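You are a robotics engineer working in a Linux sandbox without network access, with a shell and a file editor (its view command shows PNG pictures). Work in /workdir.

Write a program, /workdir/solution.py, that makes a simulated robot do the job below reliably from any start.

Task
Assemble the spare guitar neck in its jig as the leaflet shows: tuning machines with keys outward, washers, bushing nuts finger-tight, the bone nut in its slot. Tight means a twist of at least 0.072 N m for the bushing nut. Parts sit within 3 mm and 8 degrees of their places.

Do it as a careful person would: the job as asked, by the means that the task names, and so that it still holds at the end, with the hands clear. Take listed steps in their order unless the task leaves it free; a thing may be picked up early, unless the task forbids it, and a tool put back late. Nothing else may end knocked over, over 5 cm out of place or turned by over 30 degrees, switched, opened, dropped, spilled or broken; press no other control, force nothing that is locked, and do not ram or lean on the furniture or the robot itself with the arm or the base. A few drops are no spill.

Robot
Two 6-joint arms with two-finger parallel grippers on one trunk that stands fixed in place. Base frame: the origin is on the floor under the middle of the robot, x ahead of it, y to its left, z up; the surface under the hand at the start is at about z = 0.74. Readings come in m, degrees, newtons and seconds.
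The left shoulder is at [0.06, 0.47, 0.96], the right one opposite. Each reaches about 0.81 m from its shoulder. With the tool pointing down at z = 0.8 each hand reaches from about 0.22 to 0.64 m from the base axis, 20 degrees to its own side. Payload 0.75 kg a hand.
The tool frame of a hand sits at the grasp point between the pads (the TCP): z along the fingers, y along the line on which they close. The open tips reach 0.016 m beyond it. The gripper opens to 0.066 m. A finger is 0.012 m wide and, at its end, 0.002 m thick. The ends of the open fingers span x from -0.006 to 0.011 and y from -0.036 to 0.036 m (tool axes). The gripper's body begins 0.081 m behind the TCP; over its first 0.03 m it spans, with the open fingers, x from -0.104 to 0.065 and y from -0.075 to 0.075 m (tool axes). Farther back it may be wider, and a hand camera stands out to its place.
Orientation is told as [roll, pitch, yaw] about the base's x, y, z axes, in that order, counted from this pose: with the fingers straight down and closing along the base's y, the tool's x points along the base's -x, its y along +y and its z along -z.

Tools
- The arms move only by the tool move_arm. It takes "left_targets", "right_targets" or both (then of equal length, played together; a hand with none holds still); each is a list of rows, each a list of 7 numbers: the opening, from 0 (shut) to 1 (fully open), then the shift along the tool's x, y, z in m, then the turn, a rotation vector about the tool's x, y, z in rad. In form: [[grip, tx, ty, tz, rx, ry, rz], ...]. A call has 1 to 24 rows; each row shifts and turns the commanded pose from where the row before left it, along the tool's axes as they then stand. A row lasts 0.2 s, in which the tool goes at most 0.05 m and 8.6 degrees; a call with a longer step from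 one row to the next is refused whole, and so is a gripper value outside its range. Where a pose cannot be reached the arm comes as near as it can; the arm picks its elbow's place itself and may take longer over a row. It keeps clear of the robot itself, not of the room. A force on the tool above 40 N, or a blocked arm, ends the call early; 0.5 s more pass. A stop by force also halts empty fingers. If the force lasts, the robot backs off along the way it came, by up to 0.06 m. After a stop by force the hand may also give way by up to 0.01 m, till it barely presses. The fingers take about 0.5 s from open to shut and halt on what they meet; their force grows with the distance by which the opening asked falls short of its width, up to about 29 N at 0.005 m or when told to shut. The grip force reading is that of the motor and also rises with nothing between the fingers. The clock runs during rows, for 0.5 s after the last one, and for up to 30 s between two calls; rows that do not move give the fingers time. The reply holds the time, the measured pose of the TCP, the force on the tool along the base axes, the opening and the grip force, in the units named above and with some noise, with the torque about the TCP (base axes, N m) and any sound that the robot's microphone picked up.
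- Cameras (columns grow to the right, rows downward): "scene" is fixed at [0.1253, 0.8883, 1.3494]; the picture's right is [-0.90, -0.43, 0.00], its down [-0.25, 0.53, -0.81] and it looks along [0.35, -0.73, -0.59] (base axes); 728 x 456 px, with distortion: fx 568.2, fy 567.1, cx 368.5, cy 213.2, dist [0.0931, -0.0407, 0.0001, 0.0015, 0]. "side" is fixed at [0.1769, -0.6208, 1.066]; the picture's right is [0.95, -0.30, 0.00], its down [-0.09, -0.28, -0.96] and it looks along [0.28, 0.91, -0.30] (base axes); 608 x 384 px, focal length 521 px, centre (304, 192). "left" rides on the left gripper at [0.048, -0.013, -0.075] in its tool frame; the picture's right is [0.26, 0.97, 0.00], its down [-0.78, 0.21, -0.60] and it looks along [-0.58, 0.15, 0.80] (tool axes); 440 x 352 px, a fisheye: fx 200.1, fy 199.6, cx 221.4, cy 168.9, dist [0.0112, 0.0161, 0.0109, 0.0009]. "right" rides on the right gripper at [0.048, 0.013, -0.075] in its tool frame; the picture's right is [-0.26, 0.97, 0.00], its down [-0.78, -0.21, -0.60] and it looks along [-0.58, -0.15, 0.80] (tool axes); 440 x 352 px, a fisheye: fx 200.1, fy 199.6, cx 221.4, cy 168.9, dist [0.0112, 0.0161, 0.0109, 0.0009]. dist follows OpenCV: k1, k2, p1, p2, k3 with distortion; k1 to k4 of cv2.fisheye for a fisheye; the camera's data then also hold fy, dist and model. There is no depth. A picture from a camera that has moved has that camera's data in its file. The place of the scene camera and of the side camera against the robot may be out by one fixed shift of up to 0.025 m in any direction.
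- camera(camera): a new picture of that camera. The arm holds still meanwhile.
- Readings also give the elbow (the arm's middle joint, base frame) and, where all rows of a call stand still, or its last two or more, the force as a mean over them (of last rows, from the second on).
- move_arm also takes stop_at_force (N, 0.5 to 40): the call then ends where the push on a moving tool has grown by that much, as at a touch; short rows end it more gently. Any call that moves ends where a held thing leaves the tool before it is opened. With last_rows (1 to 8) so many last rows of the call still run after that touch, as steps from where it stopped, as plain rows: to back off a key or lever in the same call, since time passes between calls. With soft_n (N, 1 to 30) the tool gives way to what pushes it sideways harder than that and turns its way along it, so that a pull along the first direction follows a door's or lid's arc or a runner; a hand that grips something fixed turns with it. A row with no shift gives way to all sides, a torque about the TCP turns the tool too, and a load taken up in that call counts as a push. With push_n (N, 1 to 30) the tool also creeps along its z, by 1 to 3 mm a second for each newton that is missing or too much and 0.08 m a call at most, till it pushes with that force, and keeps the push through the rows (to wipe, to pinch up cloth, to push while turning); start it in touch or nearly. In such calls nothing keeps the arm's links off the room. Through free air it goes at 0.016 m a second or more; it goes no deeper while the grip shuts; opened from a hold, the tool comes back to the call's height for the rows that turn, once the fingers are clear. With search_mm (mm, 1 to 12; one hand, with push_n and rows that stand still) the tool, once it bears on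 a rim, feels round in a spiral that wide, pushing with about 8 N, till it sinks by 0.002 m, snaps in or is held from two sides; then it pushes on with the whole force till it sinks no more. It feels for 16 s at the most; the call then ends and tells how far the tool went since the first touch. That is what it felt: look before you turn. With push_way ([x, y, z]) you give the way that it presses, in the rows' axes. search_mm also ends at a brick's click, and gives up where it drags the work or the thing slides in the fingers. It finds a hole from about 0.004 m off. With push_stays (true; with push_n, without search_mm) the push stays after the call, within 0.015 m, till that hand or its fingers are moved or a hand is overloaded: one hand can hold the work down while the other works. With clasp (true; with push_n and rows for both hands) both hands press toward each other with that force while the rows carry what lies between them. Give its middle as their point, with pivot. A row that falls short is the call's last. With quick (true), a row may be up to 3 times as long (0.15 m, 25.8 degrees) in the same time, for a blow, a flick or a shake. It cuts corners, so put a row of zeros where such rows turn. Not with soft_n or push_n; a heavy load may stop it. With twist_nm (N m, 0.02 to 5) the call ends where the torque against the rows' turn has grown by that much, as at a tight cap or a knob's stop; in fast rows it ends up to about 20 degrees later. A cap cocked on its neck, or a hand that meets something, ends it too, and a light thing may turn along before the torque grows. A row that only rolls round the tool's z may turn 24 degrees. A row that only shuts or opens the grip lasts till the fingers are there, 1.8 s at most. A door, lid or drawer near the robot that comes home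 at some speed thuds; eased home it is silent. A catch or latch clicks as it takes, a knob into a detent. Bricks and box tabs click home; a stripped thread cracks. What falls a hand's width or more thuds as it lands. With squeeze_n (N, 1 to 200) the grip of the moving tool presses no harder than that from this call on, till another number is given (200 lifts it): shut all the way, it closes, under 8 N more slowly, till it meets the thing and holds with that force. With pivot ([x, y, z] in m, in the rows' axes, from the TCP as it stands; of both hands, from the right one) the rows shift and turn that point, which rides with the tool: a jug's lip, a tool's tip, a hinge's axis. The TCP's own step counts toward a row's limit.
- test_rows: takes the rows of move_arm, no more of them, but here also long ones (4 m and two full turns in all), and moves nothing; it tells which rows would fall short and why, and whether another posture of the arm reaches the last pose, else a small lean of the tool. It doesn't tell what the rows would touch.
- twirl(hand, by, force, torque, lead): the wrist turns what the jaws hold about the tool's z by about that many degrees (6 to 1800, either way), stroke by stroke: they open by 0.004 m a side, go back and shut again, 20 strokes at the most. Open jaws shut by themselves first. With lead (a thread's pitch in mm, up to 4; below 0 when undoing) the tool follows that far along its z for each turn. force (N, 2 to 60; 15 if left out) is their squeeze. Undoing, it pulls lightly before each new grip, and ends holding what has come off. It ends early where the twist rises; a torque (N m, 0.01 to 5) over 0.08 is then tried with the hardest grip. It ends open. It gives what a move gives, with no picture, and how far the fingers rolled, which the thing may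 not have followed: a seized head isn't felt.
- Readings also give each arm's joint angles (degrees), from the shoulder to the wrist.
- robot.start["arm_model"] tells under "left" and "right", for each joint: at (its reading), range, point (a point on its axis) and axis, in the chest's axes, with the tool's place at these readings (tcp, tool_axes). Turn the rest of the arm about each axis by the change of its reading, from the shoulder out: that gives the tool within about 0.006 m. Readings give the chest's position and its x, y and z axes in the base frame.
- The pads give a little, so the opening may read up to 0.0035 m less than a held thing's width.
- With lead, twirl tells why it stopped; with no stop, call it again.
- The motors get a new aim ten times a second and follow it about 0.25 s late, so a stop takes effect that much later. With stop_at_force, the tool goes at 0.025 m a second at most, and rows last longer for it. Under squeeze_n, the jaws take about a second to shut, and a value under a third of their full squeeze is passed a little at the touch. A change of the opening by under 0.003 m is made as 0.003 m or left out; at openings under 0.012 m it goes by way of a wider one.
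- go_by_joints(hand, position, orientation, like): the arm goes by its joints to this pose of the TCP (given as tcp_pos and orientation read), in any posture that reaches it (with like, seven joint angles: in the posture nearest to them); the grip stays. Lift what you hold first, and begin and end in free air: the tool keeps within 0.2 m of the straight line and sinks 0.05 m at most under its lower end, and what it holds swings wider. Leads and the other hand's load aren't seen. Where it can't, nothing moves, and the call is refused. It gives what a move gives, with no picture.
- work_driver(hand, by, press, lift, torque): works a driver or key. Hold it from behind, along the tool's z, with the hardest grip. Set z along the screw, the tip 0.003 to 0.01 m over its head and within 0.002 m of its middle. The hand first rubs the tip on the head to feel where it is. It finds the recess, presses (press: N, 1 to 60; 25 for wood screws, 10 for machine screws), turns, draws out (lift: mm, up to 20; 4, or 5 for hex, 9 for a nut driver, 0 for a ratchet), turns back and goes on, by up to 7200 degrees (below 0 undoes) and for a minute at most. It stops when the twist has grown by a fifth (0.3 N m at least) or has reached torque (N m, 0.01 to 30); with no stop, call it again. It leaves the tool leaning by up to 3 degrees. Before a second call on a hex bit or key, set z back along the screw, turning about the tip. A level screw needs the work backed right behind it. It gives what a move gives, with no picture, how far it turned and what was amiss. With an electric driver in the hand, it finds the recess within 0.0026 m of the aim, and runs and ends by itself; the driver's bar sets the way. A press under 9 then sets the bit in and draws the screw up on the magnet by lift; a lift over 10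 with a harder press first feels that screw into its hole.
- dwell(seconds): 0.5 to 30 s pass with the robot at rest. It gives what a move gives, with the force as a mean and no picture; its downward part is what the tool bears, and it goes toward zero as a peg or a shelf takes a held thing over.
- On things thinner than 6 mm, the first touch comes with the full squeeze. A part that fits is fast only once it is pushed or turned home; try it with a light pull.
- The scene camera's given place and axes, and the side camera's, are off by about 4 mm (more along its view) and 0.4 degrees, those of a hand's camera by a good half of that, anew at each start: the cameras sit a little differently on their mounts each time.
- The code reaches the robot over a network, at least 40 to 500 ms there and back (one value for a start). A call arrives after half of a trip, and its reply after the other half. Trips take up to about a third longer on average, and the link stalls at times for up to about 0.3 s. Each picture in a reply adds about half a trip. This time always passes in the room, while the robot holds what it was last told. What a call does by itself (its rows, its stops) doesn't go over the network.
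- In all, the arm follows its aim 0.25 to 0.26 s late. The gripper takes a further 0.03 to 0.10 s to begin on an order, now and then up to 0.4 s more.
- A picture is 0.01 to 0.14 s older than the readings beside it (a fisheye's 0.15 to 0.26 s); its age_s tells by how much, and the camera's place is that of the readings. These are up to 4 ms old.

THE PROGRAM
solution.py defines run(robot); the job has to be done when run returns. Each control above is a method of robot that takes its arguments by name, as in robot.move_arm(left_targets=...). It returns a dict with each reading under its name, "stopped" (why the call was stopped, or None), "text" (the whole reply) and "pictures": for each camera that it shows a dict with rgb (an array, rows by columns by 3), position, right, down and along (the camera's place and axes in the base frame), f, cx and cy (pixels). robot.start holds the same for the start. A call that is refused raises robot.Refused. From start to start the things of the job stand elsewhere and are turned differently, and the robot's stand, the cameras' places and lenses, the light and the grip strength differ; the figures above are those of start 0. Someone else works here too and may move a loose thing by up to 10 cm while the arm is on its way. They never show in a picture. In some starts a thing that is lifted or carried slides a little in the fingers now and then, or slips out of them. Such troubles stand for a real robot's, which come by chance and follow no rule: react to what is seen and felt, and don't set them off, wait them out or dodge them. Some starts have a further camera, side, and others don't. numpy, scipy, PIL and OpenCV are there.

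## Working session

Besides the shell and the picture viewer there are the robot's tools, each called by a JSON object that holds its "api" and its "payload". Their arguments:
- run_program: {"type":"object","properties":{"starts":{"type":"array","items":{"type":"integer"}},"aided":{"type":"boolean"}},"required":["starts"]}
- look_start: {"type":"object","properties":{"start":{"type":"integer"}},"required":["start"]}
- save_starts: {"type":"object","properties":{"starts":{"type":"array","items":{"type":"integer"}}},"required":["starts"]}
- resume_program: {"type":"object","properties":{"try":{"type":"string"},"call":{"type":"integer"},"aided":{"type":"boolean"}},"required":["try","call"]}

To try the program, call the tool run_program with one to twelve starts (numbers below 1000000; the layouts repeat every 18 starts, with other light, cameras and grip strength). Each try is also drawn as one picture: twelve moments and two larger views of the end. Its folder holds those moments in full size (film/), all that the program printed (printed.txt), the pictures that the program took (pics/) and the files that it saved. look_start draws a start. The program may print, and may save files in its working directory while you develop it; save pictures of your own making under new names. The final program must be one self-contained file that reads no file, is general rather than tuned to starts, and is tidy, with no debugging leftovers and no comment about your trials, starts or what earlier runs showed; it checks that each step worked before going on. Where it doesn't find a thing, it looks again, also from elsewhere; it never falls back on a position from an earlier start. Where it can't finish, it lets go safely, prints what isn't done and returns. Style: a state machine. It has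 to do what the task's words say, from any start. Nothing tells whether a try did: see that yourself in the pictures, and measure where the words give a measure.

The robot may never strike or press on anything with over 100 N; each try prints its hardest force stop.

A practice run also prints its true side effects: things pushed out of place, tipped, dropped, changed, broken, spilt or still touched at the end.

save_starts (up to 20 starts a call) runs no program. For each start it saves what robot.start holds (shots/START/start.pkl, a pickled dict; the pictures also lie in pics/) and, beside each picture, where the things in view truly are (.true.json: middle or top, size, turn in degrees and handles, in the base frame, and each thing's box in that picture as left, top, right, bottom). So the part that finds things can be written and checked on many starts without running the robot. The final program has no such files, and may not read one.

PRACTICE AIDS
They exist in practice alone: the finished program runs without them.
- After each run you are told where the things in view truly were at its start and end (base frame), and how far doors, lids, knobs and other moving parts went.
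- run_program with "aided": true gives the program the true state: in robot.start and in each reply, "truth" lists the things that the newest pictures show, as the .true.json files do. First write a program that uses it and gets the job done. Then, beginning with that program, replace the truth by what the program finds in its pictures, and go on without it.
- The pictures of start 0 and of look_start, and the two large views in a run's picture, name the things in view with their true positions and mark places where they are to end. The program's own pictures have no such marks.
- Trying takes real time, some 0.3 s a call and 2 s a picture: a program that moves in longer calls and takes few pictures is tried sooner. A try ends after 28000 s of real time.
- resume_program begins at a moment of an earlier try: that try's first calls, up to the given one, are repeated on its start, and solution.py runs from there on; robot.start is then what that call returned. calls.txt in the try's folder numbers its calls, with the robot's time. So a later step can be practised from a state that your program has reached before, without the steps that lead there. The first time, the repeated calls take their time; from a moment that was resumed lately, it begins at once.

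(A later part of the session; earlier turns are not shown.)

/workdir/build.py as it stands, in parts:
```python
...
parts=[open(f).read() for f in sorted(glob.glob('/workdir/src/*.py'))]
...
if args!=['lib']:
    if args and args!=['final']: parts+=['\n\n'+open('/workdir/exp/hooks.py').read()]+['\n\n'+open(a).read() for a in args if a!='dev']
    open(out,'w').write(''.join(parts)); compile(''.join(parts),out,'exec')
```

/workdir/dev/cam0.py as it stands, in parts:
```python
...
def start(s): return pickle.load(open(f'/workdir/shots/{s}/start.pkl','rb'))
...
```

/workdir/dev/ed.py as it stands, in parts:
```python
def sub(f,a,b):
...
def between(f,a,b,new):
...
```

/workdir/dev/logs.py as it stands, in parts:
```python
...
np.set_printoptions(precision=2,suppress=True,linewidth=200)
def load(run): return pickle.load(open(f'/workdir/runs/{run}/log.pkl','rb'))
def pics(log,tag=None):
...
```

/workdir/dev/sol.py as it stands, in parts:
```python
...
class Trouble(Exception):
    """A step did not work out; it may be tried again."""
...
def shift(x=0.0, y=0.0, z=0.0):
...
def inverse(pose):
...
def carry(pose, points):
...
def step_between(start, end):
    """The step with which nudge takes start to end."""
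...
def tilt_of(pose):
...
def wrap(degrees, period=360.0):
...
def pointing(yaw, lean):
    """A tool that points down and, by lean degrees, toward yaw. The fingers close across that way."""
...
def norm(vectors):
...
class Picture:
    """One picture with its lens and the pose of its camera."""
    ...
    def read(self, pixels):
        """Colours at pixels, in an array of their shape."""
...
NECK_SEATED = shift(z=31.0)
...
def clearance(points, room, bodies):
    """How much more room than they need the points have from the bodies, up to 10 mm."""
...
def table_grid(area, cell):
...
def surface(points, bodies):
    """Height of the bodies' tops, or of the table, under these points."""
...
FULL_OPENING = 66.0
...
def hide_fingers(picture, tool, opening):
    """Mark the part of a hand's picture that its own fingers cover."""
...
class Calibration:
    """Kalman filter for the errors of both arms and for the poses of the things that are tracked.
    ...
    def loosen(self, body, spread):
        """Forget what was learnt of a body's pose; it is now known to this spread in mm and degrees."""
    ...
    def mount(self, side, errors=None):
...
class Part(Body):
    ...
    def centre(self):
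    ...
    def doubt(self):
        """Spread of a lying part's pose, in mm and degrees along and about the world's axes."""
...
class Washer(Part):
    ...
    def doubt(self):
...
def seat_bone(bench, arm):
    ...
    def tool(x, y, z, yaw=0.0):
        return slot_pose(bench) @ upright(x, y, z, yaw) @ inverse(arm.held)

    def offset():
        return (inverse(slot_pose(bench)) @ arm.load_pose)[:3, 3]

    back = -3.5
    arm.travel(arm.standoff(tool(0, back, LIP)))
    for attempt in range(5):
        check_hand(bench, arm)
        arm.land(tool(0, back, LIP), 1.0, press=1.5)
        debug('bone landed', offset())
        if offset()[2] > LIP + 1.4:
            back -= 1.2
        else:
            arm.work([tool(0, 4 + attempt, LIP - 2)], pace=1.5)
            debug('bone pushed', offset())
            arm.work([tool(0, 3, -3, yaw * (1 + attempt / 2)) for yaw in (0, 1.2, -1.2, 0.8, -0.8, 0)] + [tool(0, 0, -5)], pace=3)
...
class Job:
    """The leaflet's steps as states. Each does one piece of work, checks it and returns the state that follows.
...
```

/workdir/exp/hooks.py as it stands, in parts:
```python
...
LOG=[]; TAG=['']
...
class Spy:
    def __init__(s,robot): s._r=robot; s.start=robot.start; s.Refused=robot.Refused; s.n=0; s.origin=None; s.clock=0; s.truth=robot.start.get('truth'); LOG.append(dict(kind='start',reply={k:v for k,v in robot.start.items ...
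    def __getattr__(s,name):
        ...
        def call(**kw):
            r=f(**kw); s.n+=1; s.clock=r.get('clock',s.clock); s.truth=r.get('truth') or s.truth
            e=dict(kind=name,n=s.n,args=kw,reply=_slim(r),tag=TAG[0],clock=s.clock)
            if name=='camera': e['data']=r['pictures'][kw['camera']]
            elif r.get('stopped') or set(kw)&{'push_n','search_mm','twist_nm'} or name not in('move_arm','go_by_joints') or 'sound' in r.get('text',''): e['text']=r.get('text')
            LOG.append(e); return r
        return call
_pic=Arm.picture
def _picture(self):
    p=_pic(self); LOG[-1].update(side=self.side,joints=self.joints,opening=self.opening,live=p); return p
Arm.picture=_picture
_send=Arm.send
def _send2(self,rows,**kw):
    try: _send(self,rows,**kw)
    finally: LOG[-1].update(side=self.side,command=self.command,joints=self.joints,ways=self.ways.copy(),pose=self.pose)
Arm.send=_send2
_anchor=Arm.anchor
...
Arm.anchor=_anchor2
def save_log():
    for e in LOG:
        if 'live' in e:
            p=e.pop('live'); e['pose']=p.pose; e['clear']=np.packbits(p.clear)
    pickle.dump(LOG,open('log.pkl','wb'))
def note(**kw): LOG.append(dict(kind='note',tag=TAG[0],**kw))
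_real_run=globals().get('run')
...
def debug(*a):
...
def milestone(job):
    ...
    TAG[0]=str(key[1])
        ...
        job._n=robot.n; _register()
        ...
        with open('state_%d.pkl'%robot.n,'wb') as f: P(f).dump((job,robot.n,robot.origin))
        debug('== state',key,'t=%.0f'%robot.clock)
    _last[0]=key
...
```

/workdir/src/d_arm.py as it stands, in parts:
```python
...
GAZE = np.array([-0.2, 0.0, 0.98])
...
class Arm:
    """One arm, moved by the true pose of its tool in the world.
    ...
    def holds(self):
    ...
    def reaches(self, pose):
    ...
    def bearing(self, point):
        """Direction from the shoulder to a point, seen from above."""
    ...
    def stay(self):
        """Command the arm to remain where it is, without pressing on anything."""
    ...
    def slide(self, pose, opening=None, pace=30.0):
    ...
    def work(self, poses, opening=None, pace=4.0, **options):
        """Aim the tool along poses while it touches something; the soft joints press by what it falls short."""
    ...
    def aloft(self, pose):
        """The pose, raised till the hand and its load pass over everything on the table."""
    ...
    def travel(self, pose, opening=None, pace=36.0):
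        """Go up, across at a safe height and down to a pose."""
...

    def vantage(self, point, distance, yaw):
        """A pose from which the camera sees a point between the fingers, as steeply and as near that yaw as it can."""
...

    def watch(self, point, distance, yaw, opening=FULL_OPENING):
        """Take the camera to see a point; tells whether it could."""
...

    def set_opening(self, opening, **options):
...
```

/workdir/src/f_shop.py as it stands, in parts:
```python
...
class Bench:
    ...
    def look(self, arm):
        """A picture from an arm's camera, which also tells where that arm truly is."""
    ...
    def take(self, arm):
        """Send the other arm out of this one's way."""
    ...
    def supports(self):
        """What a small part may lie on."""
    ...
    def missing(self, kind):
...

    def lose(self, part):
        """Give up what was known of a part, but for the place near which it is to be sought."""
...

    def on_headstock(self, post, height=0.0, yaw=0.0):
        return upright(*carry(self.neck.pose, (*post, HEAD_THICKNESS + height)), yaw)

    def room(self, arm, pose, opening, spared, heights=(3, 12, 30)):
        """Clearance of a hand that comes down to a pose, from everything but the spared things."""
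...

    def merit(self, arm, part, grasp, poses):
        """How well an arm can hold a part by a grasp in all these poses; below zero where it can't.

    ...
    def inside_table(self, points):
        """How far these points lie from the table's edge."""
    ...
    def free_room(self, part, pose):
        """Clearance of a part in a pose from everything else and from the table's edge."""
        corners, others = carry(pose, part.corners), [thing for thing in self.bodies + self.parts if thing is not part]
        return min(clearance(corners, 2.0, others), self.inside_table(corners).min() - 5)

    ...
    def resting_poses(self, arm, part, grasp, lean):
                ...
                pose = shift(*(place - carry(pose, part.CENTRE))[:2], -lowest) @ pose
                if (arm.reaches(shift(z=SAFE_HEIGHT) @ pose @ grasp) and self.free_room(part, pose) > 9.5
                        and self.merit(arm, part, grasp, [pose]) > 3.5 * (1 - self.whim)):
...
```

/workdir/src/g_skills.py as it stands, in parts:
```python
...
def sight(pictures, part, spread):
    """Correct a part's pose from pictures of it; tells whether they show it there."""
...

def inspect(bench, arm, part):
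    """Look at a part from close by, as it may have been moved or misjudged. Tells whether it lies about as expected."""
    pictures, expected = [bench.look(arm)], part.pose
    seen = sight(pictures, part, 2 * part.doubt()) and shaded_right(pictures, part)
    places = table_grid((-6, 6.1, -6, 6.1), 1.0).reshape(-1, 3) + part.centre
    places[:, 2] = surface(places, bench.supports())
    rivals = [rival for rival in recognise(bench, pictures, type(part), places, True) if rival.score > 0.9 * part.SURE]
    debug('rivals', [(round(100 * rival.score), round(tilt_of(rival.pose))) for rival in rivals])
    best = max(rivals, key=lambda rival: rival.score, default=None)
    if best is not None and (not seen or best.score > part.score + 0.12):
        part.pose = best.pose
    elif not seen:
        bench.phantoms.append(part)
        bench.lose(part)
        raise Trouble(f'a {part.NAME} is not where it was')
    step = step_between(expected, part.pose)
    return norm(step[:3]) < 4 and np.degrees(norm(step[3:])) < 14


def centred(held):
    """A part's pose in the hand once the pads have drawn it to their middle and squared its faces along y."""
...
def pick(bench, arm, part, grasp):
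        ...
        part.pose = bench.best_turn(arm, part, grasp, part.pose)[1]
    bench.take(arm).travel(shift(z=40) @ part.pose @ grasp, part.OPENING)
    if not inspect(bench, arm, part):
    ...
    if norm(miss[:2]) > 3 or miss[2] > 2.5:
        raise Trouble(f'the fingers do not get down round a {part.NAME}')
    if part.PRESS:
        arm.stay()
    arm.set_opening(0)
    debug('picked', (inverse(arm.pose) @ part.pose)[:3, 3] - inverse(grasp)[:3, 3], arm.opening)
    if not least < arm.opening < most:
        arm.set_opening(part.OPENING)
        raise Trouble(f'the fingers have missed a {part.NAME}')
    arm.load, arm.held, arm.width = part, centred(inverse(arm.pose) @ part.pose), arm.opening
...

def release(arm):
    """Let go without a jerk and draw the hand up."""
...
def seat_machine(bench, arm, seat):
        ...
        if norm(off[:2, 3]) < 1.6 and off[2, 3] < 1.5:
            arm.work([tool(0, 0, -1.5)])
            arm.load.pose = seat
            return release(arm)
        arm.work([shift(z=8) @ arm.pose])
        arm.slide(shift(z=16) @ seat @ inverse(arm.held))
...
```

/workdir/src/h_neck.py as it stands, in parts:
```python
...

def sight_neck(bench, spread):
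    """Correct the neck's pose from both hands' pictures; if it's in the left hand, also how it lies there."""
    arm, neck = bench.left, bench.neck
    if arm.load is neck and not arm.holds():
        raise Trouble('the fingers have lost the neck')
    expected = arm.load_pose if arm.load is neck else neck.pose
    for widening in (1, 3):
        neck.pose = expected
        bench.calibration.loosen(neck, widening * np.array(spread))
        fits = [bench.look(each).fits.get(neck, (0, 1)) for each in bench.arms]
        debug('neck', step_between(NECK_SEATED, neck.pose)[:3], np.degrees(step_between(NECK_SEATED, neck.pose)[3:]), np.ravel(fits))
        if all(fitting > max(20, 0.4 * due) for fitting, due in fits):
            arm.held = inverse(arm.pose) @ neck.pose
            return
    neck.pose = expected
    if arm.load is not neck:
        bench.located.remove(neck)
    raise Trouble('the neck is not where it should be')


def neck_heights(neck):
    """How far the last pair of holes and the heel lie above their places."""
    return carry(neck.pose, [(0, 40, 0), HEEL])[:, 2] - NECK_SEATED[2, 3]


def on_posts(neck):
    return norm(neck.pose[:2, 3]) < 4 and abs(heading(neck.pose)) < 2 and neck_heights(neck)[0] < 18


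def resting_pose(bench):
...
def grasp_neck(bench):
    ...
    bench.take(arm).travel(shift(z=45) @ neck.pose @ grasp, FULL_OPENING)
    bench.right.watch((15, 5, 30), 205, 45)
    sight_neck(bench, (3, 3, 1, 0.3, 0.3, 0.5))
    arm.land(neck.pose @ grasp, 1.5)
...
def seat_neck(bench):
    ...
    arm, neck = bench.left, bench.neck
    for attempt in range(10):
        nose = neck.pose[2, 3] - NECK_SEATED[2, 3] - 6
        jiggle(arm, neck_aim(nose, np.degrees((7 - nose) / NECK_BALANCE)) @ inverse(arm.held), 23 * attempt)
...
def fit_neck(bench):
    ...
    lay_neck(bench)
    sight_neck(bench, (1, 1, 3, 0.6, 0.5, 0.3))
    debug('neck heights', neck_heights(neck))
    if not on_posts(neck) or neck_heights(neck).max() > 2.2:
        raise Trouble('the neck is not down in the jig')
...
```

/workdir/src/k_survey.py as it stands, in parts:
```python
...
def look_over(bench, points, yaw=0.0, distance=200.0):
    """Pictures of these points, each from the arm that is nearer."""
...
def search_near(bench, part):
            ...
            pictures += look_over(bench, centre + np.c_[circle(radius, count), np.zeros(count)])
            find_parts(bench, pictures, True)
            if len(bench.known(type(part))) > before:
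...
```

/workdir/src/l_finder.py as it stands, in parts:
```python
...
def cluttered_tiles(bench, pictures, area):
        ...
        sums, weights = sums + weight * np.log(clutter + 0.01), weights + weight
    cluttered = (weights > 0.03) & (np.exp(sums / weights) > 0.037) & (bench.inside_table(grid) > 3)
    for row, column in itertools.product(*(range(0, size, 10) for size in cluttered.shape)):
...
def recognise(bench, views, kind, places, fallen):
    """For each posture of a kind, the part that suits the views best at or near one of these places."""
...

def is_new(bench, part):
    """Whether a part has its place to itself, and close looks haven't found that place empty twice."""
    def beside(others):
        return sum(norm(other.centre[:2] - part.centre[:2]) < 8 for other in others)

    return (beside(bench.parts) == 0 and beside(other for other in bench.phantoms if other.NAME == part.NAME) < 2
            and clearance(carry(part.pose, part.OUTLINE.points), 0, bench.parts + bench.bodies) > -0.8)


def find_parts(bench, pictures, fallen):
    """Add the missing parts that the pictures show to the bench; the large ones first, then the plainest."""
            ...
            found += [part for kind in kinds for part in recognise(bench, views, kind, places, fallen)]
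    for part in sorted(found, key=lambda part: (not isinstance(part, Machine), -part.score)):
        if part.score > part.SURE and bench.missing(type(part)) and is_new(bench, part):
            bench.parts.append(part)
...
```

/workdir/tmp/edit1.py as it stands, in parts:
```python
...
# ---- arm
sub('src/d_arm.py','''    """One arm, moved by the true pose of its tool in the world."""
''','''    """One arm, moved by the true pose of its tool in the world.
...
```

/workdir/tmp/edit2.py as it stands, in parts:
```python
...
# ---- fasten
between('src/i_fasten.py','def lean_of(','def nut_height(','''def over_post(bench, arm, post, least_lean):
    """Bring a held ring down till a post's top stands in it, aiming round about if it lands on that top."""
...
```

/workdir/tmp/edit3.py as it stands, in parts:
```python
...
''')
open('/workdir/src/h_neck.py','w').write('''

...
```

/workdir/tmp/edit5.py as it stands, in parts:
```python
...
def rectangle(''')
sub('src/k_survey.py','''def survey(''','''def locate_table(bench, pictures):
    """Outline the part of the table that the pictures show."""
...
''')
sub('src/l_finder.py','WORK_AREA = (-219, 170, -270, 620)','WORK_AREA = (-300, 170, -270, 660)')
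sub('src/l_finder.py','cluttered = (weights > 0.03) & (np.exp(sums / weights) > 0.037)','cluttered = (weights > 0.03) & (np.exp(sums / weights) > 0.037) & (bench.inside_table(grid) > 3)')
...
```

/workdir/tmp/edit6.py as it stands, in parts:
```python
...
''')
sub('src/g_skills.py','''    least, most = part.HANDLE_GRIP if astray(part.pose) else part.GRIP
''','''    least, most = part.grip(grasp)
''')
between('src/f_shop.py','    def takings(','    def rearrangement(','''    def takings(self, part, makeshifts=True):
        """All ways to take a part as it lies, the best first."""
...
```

```bash
cd /workdir && cat > tmp/e.py <<'E'
from ed import *
# hooks: keep memory small
between('exp/hooks.py','_pic=Arm.picture','_send=Arm.send','''_pic=Arm.picture
def _picture(self):
    p=_pic(self); LOG[-1].update(side=self.side,joints=self.joints,opening=self.opening,pose=p.pose); p.entry=LOG[-1]; return p
Arm.picture=_picture
_absorb=Calibration.absorb_edges
def _absorb2(self,p,bodies):
    r=_absorb(self,p,bodies); p.entry.update(pose=p.pose,tool=self.tool(p.side,p.joints)); return r
Calibration.absorb_edges=_absorb2
''')
sub('exp/hooks.py',"e['data']=r['pictures'][kw['camera']]","e['data']={k:v for k,v in r['pictures'][kw['camera']].items() if k!='rgb'}")
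between('exp/hooks.py','def save_log','def note',"def save_log(): pickle.dump(LOG,open('log.pkl','wb'))\n")
sub('exp/hooks.py',"        debug('== state',key","        save_log(); debug('== state',key")
sub('exp/hooks.py',"reply={k:v for k,v in robot.start.items() if k!='text'}","reply={k:v for k,v in robot.start.items() if k not in('text','pictures')}")
between('dev/logs.py','def load(run)','def bgr','''from pp import picmap
def load(run):
    log=pickle.load(open(f'/workdir/runs/{run}/log.pkl','rb')); m=None
    cams=[e for e in log if e['kind']=='camera']
    if cams and 'rgb' not in cams[0]['data']:
        import glob
        fs=sorted((f for f in glob.glob(f'/workdir/runs/{run}/pics/*.png') if not f.split('/')[-1].startswith('000')),key=lambda f:int(f.split('/')[-1].split('_')[0]))
        for e,f in zip(cams,fs): e['file']=f
    return log
def pic(e):
    d=e['data'] if 'rgb' in e['data'] else dict(e['data'],rgb=cv2.imread(e['file'])[...,::-1])
    p=Picture(d); p.pose=e['pose']
    if 'clear' in e: p.clear=np.unpackbits(e['clear'])[:p.clear.size].reshape(p.clear.shape)>0
    else: hide_fingers(p,e['tool'],e['opening'])
    p.e=e; p.tag=e['tag']; p.side=e['side']; p.n=e['n']; p.joints=e['joints']; p.opening=e['opening']; return p
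def pics(log,tag=None,lo=0,hi=1e9):
    return [pic(e) for e in log if e['kind']=='camera' and ('tool' in e or 'clear' in e) and lo<=e['n']<=hi and (tag is None or e['tag'].startswith(tag))]
''')
# gaze
between('src/d_arm.py','    def vantage','    def watch','''    def gazing(self, point, distance, yaw, lean):
        """The pose of a leaning tool from which its camera sees a point between the fingers."""
        tool = pointing(yaw, lean)
        return shift(*point - carry(tool, self.calibration.mount(self.side)[:3, 3] + distance * GAZE)) @ tool

    def vantage(self, point, distance, yaw):
        """A pose from which the camera sees a point as steeply and as near that yaw as it can."""
        turned = wrap(self.bearing(point) - yaw)
        for _, share, lean in sorted((abs(lean + 8) + 0.4 * abs(share * turned), share, lean)
                                     for share in (0, 0.5, 1) for lean in range(-24, 49, 4)):
            pose = self.gazing(point, distance, yaw + share * turned, lean)
            if self.reaches(pose) and self.aloft(pose)[2, 3] < pose[2, 3] + 15:
                return self.aloft(pose)
        return None

''')
# neck
between('src/h_neck.py','def sight_neck','def neck_heights','''def sight_neck(bench, spread):
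    """Correct the neck's pose from the left hand's picture and the right one's from two sides.

    If the neck is in the left hand, that also tells how it lies there.
    """
    arm, neck = bench.left, bench.neck
    if arm.load is neck and not arm.holds():
        raise Trouble('the fingers have lost the neck')
    expected = arm.load_pose if arm.load is neck else neck.pose
    sides = [bench.right.gazing(np.array([5.0, 5.0, 50.0]), 195, yaw, 42) for yaw in (0, 75)]
    for widening in (1, 3):
        neck.pose = expected
        bench.calibration.loosen(neck, widening * np.array(spread))
        fits = [bench.look(arm).fits.get(neck, (0, 1))]
        for pose in sorted(sides, key=lambda pose: norm(pose[:3, 3] - bench.right.pose[:3, 3])):
            if norm(pose[:3, 3] - bench.right.pose[:3, 3]) > 10:
                bench.right.travel(pose, FULL_OPENING)
            fits.append(bench.look(bench.right).fits.get(neck, (0, 1)))
        debug('neck', step_between(NECK_SEATED, neck.pose)[:3], np.degrees(step_between(NECK_SEATED, neck.pose)[3:]), np.ravel(fits))
        if sum(fitting > max(15, 0.4 * due) for fitting, due in fits) > 1:
            arm.held = inverse(arm.pose) @ neck.pose
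            return
    neck.pose = expected
    if arm.load is not neck:
        bench.located.remove(neck)
    raise Trouble('the neck is not where it should be')


''')
sub('src/h_neck.py',"    bench.right.watch((15, 5, 30), 205, 45)\n","")
sub('src/h_neck.py',"for attempt in range(10):\n        nose","for attempt in range(5):\n        nose")
sub('src/h_neck.py',"""    sight_neck(bench, (1, 1, 3, 0.6, 0.5, 0.3))
    debug""","""    sight_neck(bench, (1, 1, 3, 0.6, 0.5, 0.3))
    look_over(bench, [np.array([x, y, 40.0]) for x, y in ((20, 400), (-60, 450), (30, 530), (-50, 130))], distance=170)
    debug""")
# skills
sub('src/g_skills.py',"""            arm.work([tool(0, 0, -1.5)])
            arm.load.pose = seat
            return release(arm)
""","""            arm.stay()
            arm.load.pose = seat
            return release(bench, arm)
""")
between('src/g_skills.py','def inspect','def centred','''def inspect(bench, arm, part):
    """Look at a part from close by, as it may have been moved or misjudged. Tells whether it lies about as expected."""
    pictures, expected = [bench.look(arm)], part.pose
    seen = sight(pictures, part, 2 * part.doubt())
    if not seen or isinstance(part, Nut):
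        places = table_grid((-6, 6.1, -6, 6.1), 1.0).reshape(-1, 3) + part.centre
        places[:, 2] = surface(places, bench.supports())
        rivals = [rival for rival in recognise(bench, pictures, type(part), places, True) if rival.score > 0.9 * part.SURE]
        debug('rivals', [(round(100 * rival.score), round(tilt_of(rival.pose))) for rival in rivals])
        best = max(rivals, key=lambda rival: rival.score, default=None)
        if best is not None and best.score > part.score + 0.2:
            part.pose = best.pose
        elif not seen:
            bench.lose(part, True)
            raise Trouble(f'a {part.NAME} is not where it was')
    step = step_between(expected, part.pose)
    return norm(step[:3]) < 4 and np.degrees(norm(step[3:])) < 14


''')
sub('src/g_skills.py',"bench.take(arm).travel(shift(z=40) @ part.pose @ grasp, part.OPENING)","opening = bench.widest(arm, part, part.pose @ grasp)\n    bench.take(arm).travel(shift(z=40) @ part.pose @ grasp, opening)")
sub('src/g_skills.py',"""        raise Trouble(f'the fingers do not get down""","""        bench.lose(part, True)
        raise Trouble(f'the fingers do not get down""")
sub('src/g_skills.py',"""        arm.set_opening(part.OPENING)
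        raise Trouble(f'the fingers have missed""","""        arm.set_opening(opening)
        bench.lose(part, True)
        raise Trouble(f'the fingers have missed""")
sub('src/g_skills.py',"""def release(arm):""","def release(bench, arm):")
sub('src/g_skills.py',"""    arm.set_opening(part.OPENING)
    arm.slide(shift(z=30)""","""    arm.set_opening(bench.widest(arm, part, arm.pose))
    arm.slide(shift(z=30)""")
import re
for f in ('g_skills','i_fasten','j_bone'):
    s=open(f'src/{f}.py').read(); open(f'src/{f}.py','w').write(s.replace('release(arm)','release(bench, arm)'))
between('src/f_shop.py','    def lose','    def on_headstock','''    def lose(self, part, in_vain=False):
        """Give up what was known of a part, but for the place near which it is to be sought.

        A place where a hand went in vain is less believed from now on.
        """
        self.parts.remove(part)
        self.lost.append(part)
        self.phantoms += [part] * in_vain

    def mistrust(self, part):
        return sum(other.NAME == part.NAME and norm(other.centre[:2] - part.centre[:2]) < 8 for other in self.phantoms)

''')
sub('src/f_shop.py',"    def merit(self",'''    def widest(self, arm, part, pose):
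        """The opening for fingers that come or go beside a part: a wide one is less apt to brush it."""
        openings = part.OPENING + np.array([8.0, 4.0]) * (not part.PRESS)
        return next((opening for opening in openings if self.room(arm, pose, opening, [part]) > 2), part.OPENING)

    def merit(self''')
sub('src/f_shop.py',"return min(clearance(corners, 2.0, others), self.inside_table(corners).min() - 5)","return min(clearance(corners, 2.0, others), self.inside_table(corners).min() / 8)")
sub('src/f_shop.py',"self.free_room(part, pose) > 9.5","self.free_room(part, pose) > 4.5")
between('src/l_finder.py','def is_new','def find_parts','''def is_new(bench, part):
    """Whether a part has its place to itself."""
    return (all(norm(other.centre[:2] - part.centre[:2]) > 8 for other in bench.parts)
            and clearance(carry(part.pose, part.OUTLINE.points), 0, bench.parts + bench.bodies) > -0.8)


''')
sub('src/l_finder.py',"def find_parts(bench, pictures, fallen):","def find_parts(bench, pictures, fallen, credit=np.inf):")
sub('src/l_finder.py',"key=lambda part: (not isinstance(part, Machine), -part.score)","key=lambda part: (not isinstance(part, Machine), 0.3 * bench.mistrust(part) - part.score)")
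sub('src/l_finder.py',"bench.missing(type(part)) and is_new","bench.missing(type(part)) and bench.mistrust(part) < credit and is_new")
sub('src/k_survey.py',"find_parts(bench, pictures, True)","find_parts(bench, pictures, True, 2)")
sub('src/l_finder.py',"& (bench.inside_table(grid) > 3)","& (bench.inside_table(grid) > 3) & (grid[..., 2] < 50)")
E
dev/py tmp/e.py && cat > exp/notight.py <<'E'
def tighten_nut(bench, nut): nut.done=True
Job.PATIENCE=4
E
python3 build.py exp/notight.py && dev/py dev/mock.py 048_start0 2>&1 | tail -5; cat dev/mock.py | head -60
```

```text
    return self._map_async(func, iterable, mapstar, chunksize).get()
           ~~~~~~~~~~~~~~~~~~~~~~~~~~~~~~~~~~~~~~~~~~~~~~~~~~~~~~~^^
    raise self._value
FileNotFoundError: [Errno 2] No such file or directory: '/workdir/runs/048_start0/log.pkl'
"""Kinematic mock: checks control flow and planning on the recorded surveys."""
from data import *
import sol,time,traceback,copy,multiprocessing as mp
cv2.setNumThreads(1)
class Refused(Exception): pass
class Fake:
    Refused=Refused
    def __init__(s,b,log):
        s.b=b; s.cmd={a.side:forward(a.side,a.joints) for a in b.arms}; s.w={k:66. for k in SIDES}; s.n=0; s.t=0; s.worst=[]
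        for a in b.arms: a.command=s.cmd[a.side].copy(); a.robot=s; a.friction.terms*=0; a.friction.learn=lambda *a:None; a.load=None; a.held=np.eye(4); a.width=0
    def reply(s):
        r=dict(stopped=None); s.n+=1
        for k,c in s.cmd.items():
            r[k+'_tcp_pos']=c[:3,3]/1000; r[k+'_orientation']=Rotation.from_matrix(c[:3,:3]@DOWN[:3,:3].T).as_euler('xyz',degrees=True); r[k+'_gripper_width']=s.w[k]/1000; r[k+'_joint angles']=[0]*7
        return r
    def move_arm(s,**kw):
        for a in s.b.arms:
            k=a.side
            for row in kw.get(k+'_targets',[]):
                assert norm(row[1:4])<.05 and norm(row[4:])<.15 and 0<=row[0]<=1,row
                s.cmd[k]=s.cmd[k]@nudge(np.eye(4),np.r_[1000*np.array(row[1:4]),row[4:]]); s.t+=.2
                j=backward(k,s.cmd[k]); over=np.degrees(np.maximum(JOINT_RANGE[:,0]-j,j-JOINT_RANGE[:,1]))
                if over.max()>4: s.worst.append((STATE[0],k,int(over.argmax()),round(over.max())))
                if row[0]>0: s.w[k]=66*row[0]
                elif a.load is None:
                    tip=carry(a.pose,TIP); p=min(s.b.parts,key=lambda p:norm(p.centre-tip))
                    s.w[k]=44 if norm(p.centre-tip)>25 else 10.4 if isinstance(p,Nut) else np.mean(p.grip(inverse(p.pose)@a.pose))
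        s.t+=.8
        return s.reply()
    def go_by_joints(s,hand,position,orientation,like):
        s.cmd[hand]=read_pose({hand+'_tcp_pos':position,hand+'_orientation':orientation},hand); s.t+=1; return s.reply()
STATE=['']
def job(r):
    r,seed=(r.split(':')+[''])[:2]
    b0,P,T=dataset(r); f=f'tmp/mock_{r}.pkl'; b=b0
    b.located=list(b.bodies); b.lost=[]; b.phantoms=[]; b.oriented=list(b.arms); b.random=np.random.default_rng(0); b.whim=0
    for body in b.bodies: body.corners=np.concatenate([np.r_[p.lower,p.upper] for p in body.solids])
    out=[]; sol.debug=lambda *a: out.append(' '.join(str(np.round(x) if isinstance(x,np.ndarray) else x) for x in a)) if a[0] in('fetch','TROUBLE') else None
    locate_table(b,P)
    if os.path.exists(f): b.parts=pickle.load(open(f,'rb'))
    else: find_parts(b,P,False); pickle.dump(b.parts,open(f,'wb'))
    if seed:
        R=np.random.default_rng(int(seed)); b.parts=[p for p in b.parts if isinstance(p,(Washer,Bone))]; r+='_'+seed
        while b.missing(Machine):
            p=Machine(upright(R.uniform(-195,-50),R.uniform(-130,605),0,R.uniform(0,360)))
            if b.free_room(p,p.pose)>-1 and clearance(carry(p.pose,p.corners),12,b.parts)>0: b.parts.append(p)
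        while b.missing(Nut):
            pose=upright(R.uniform(-207,91),R.uniform(-204,416),0,R.uniform(0,60)); pose[2,3]=surface(pose[:3,3],[b.board])
            p=Nut(pose@Nut.POSTURES[int(R.random()<.15)][0])
            if b.free_room(p,shift(z=2.1)@p.pose)>-0.5 and clearance(carry(p.pose,p.corners),8,b.parts)>0: b.parts.append(p)
    line=r[4:]+' found '+str([len(b.known(k)) for k in KINDS])+' inverted %d'%sum(astray(p.pose) for p in b.parts)
    for i in range(b.missing(Nut)): b.parts.append(Nut(upright(88,130+60*i,0)))
    for i in range(b.missing(Washer)): b.parts.append(Washer(upright(-100,-200+30*i,0)))
    b.robot=Fake(b,None)
    class Pic: fits={b.neck:(100,100)}
    Bench.look=lambda s,arm:Pic
    sol.fit_outline=lambda pictures,outline,pose,*a,**k:(pose,1.2); sol.recognise=lambda *a:[]; sol.shaded_right=lambda *a:True
    sol.nut_height=lambda *a:NUT_HOME; real=sol.twist_nut
    def tw(arm,poses,flats,stepwise): return real(arm,poses,flats,False)[0],True
    sol.twist_nut=tw
```

```bash
cd /workdir && ls && wc -l src/*.py && cat build.py && cat exp/notight.py
```

```text
build.py
dev
exp
pics
runs
shots
solution.py
src
start0
tmp
   216 src/a_geometry.py
   279 src/b_kit.py
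   292 src/c_hand.py
   301 src/d_arm.py
   252 src/e_parts.py
   257 src/f_shop.py
   216 src/g_skills.py
   151 src/h_neck.py
   167 src/i_fasten.py
    64 src/j_bone.py
   129 src/k_survey.py
    78 src/l_finder.py
   129 src/m_job.py
  2531 total
import sys,glob
parts=[open(f).read() for f in sorted(glob.glob('/workdir/src/*.py'))]
out='/workdir/solution.py'
args=sys.argv[1:]
open('/workdir/dev/sol.py','w').write(''.join(parts)+'\n\ndef debug(*a): pass\ndef milestone(*a): pass\n')
if args!=['lib']:
    if args and args!=['final']: parts+=['\n\n'+open('/workdir/exp/hooks.py').read()]+['\n\n'+open(a).read() for a in args if a!='dev']
    open(out,'w').write(''.join(parts)); compile(''.join(parts),out,'exec')
def tighten_nut(bench, nut): nut.done=True
Job.PATIENCE=4
```

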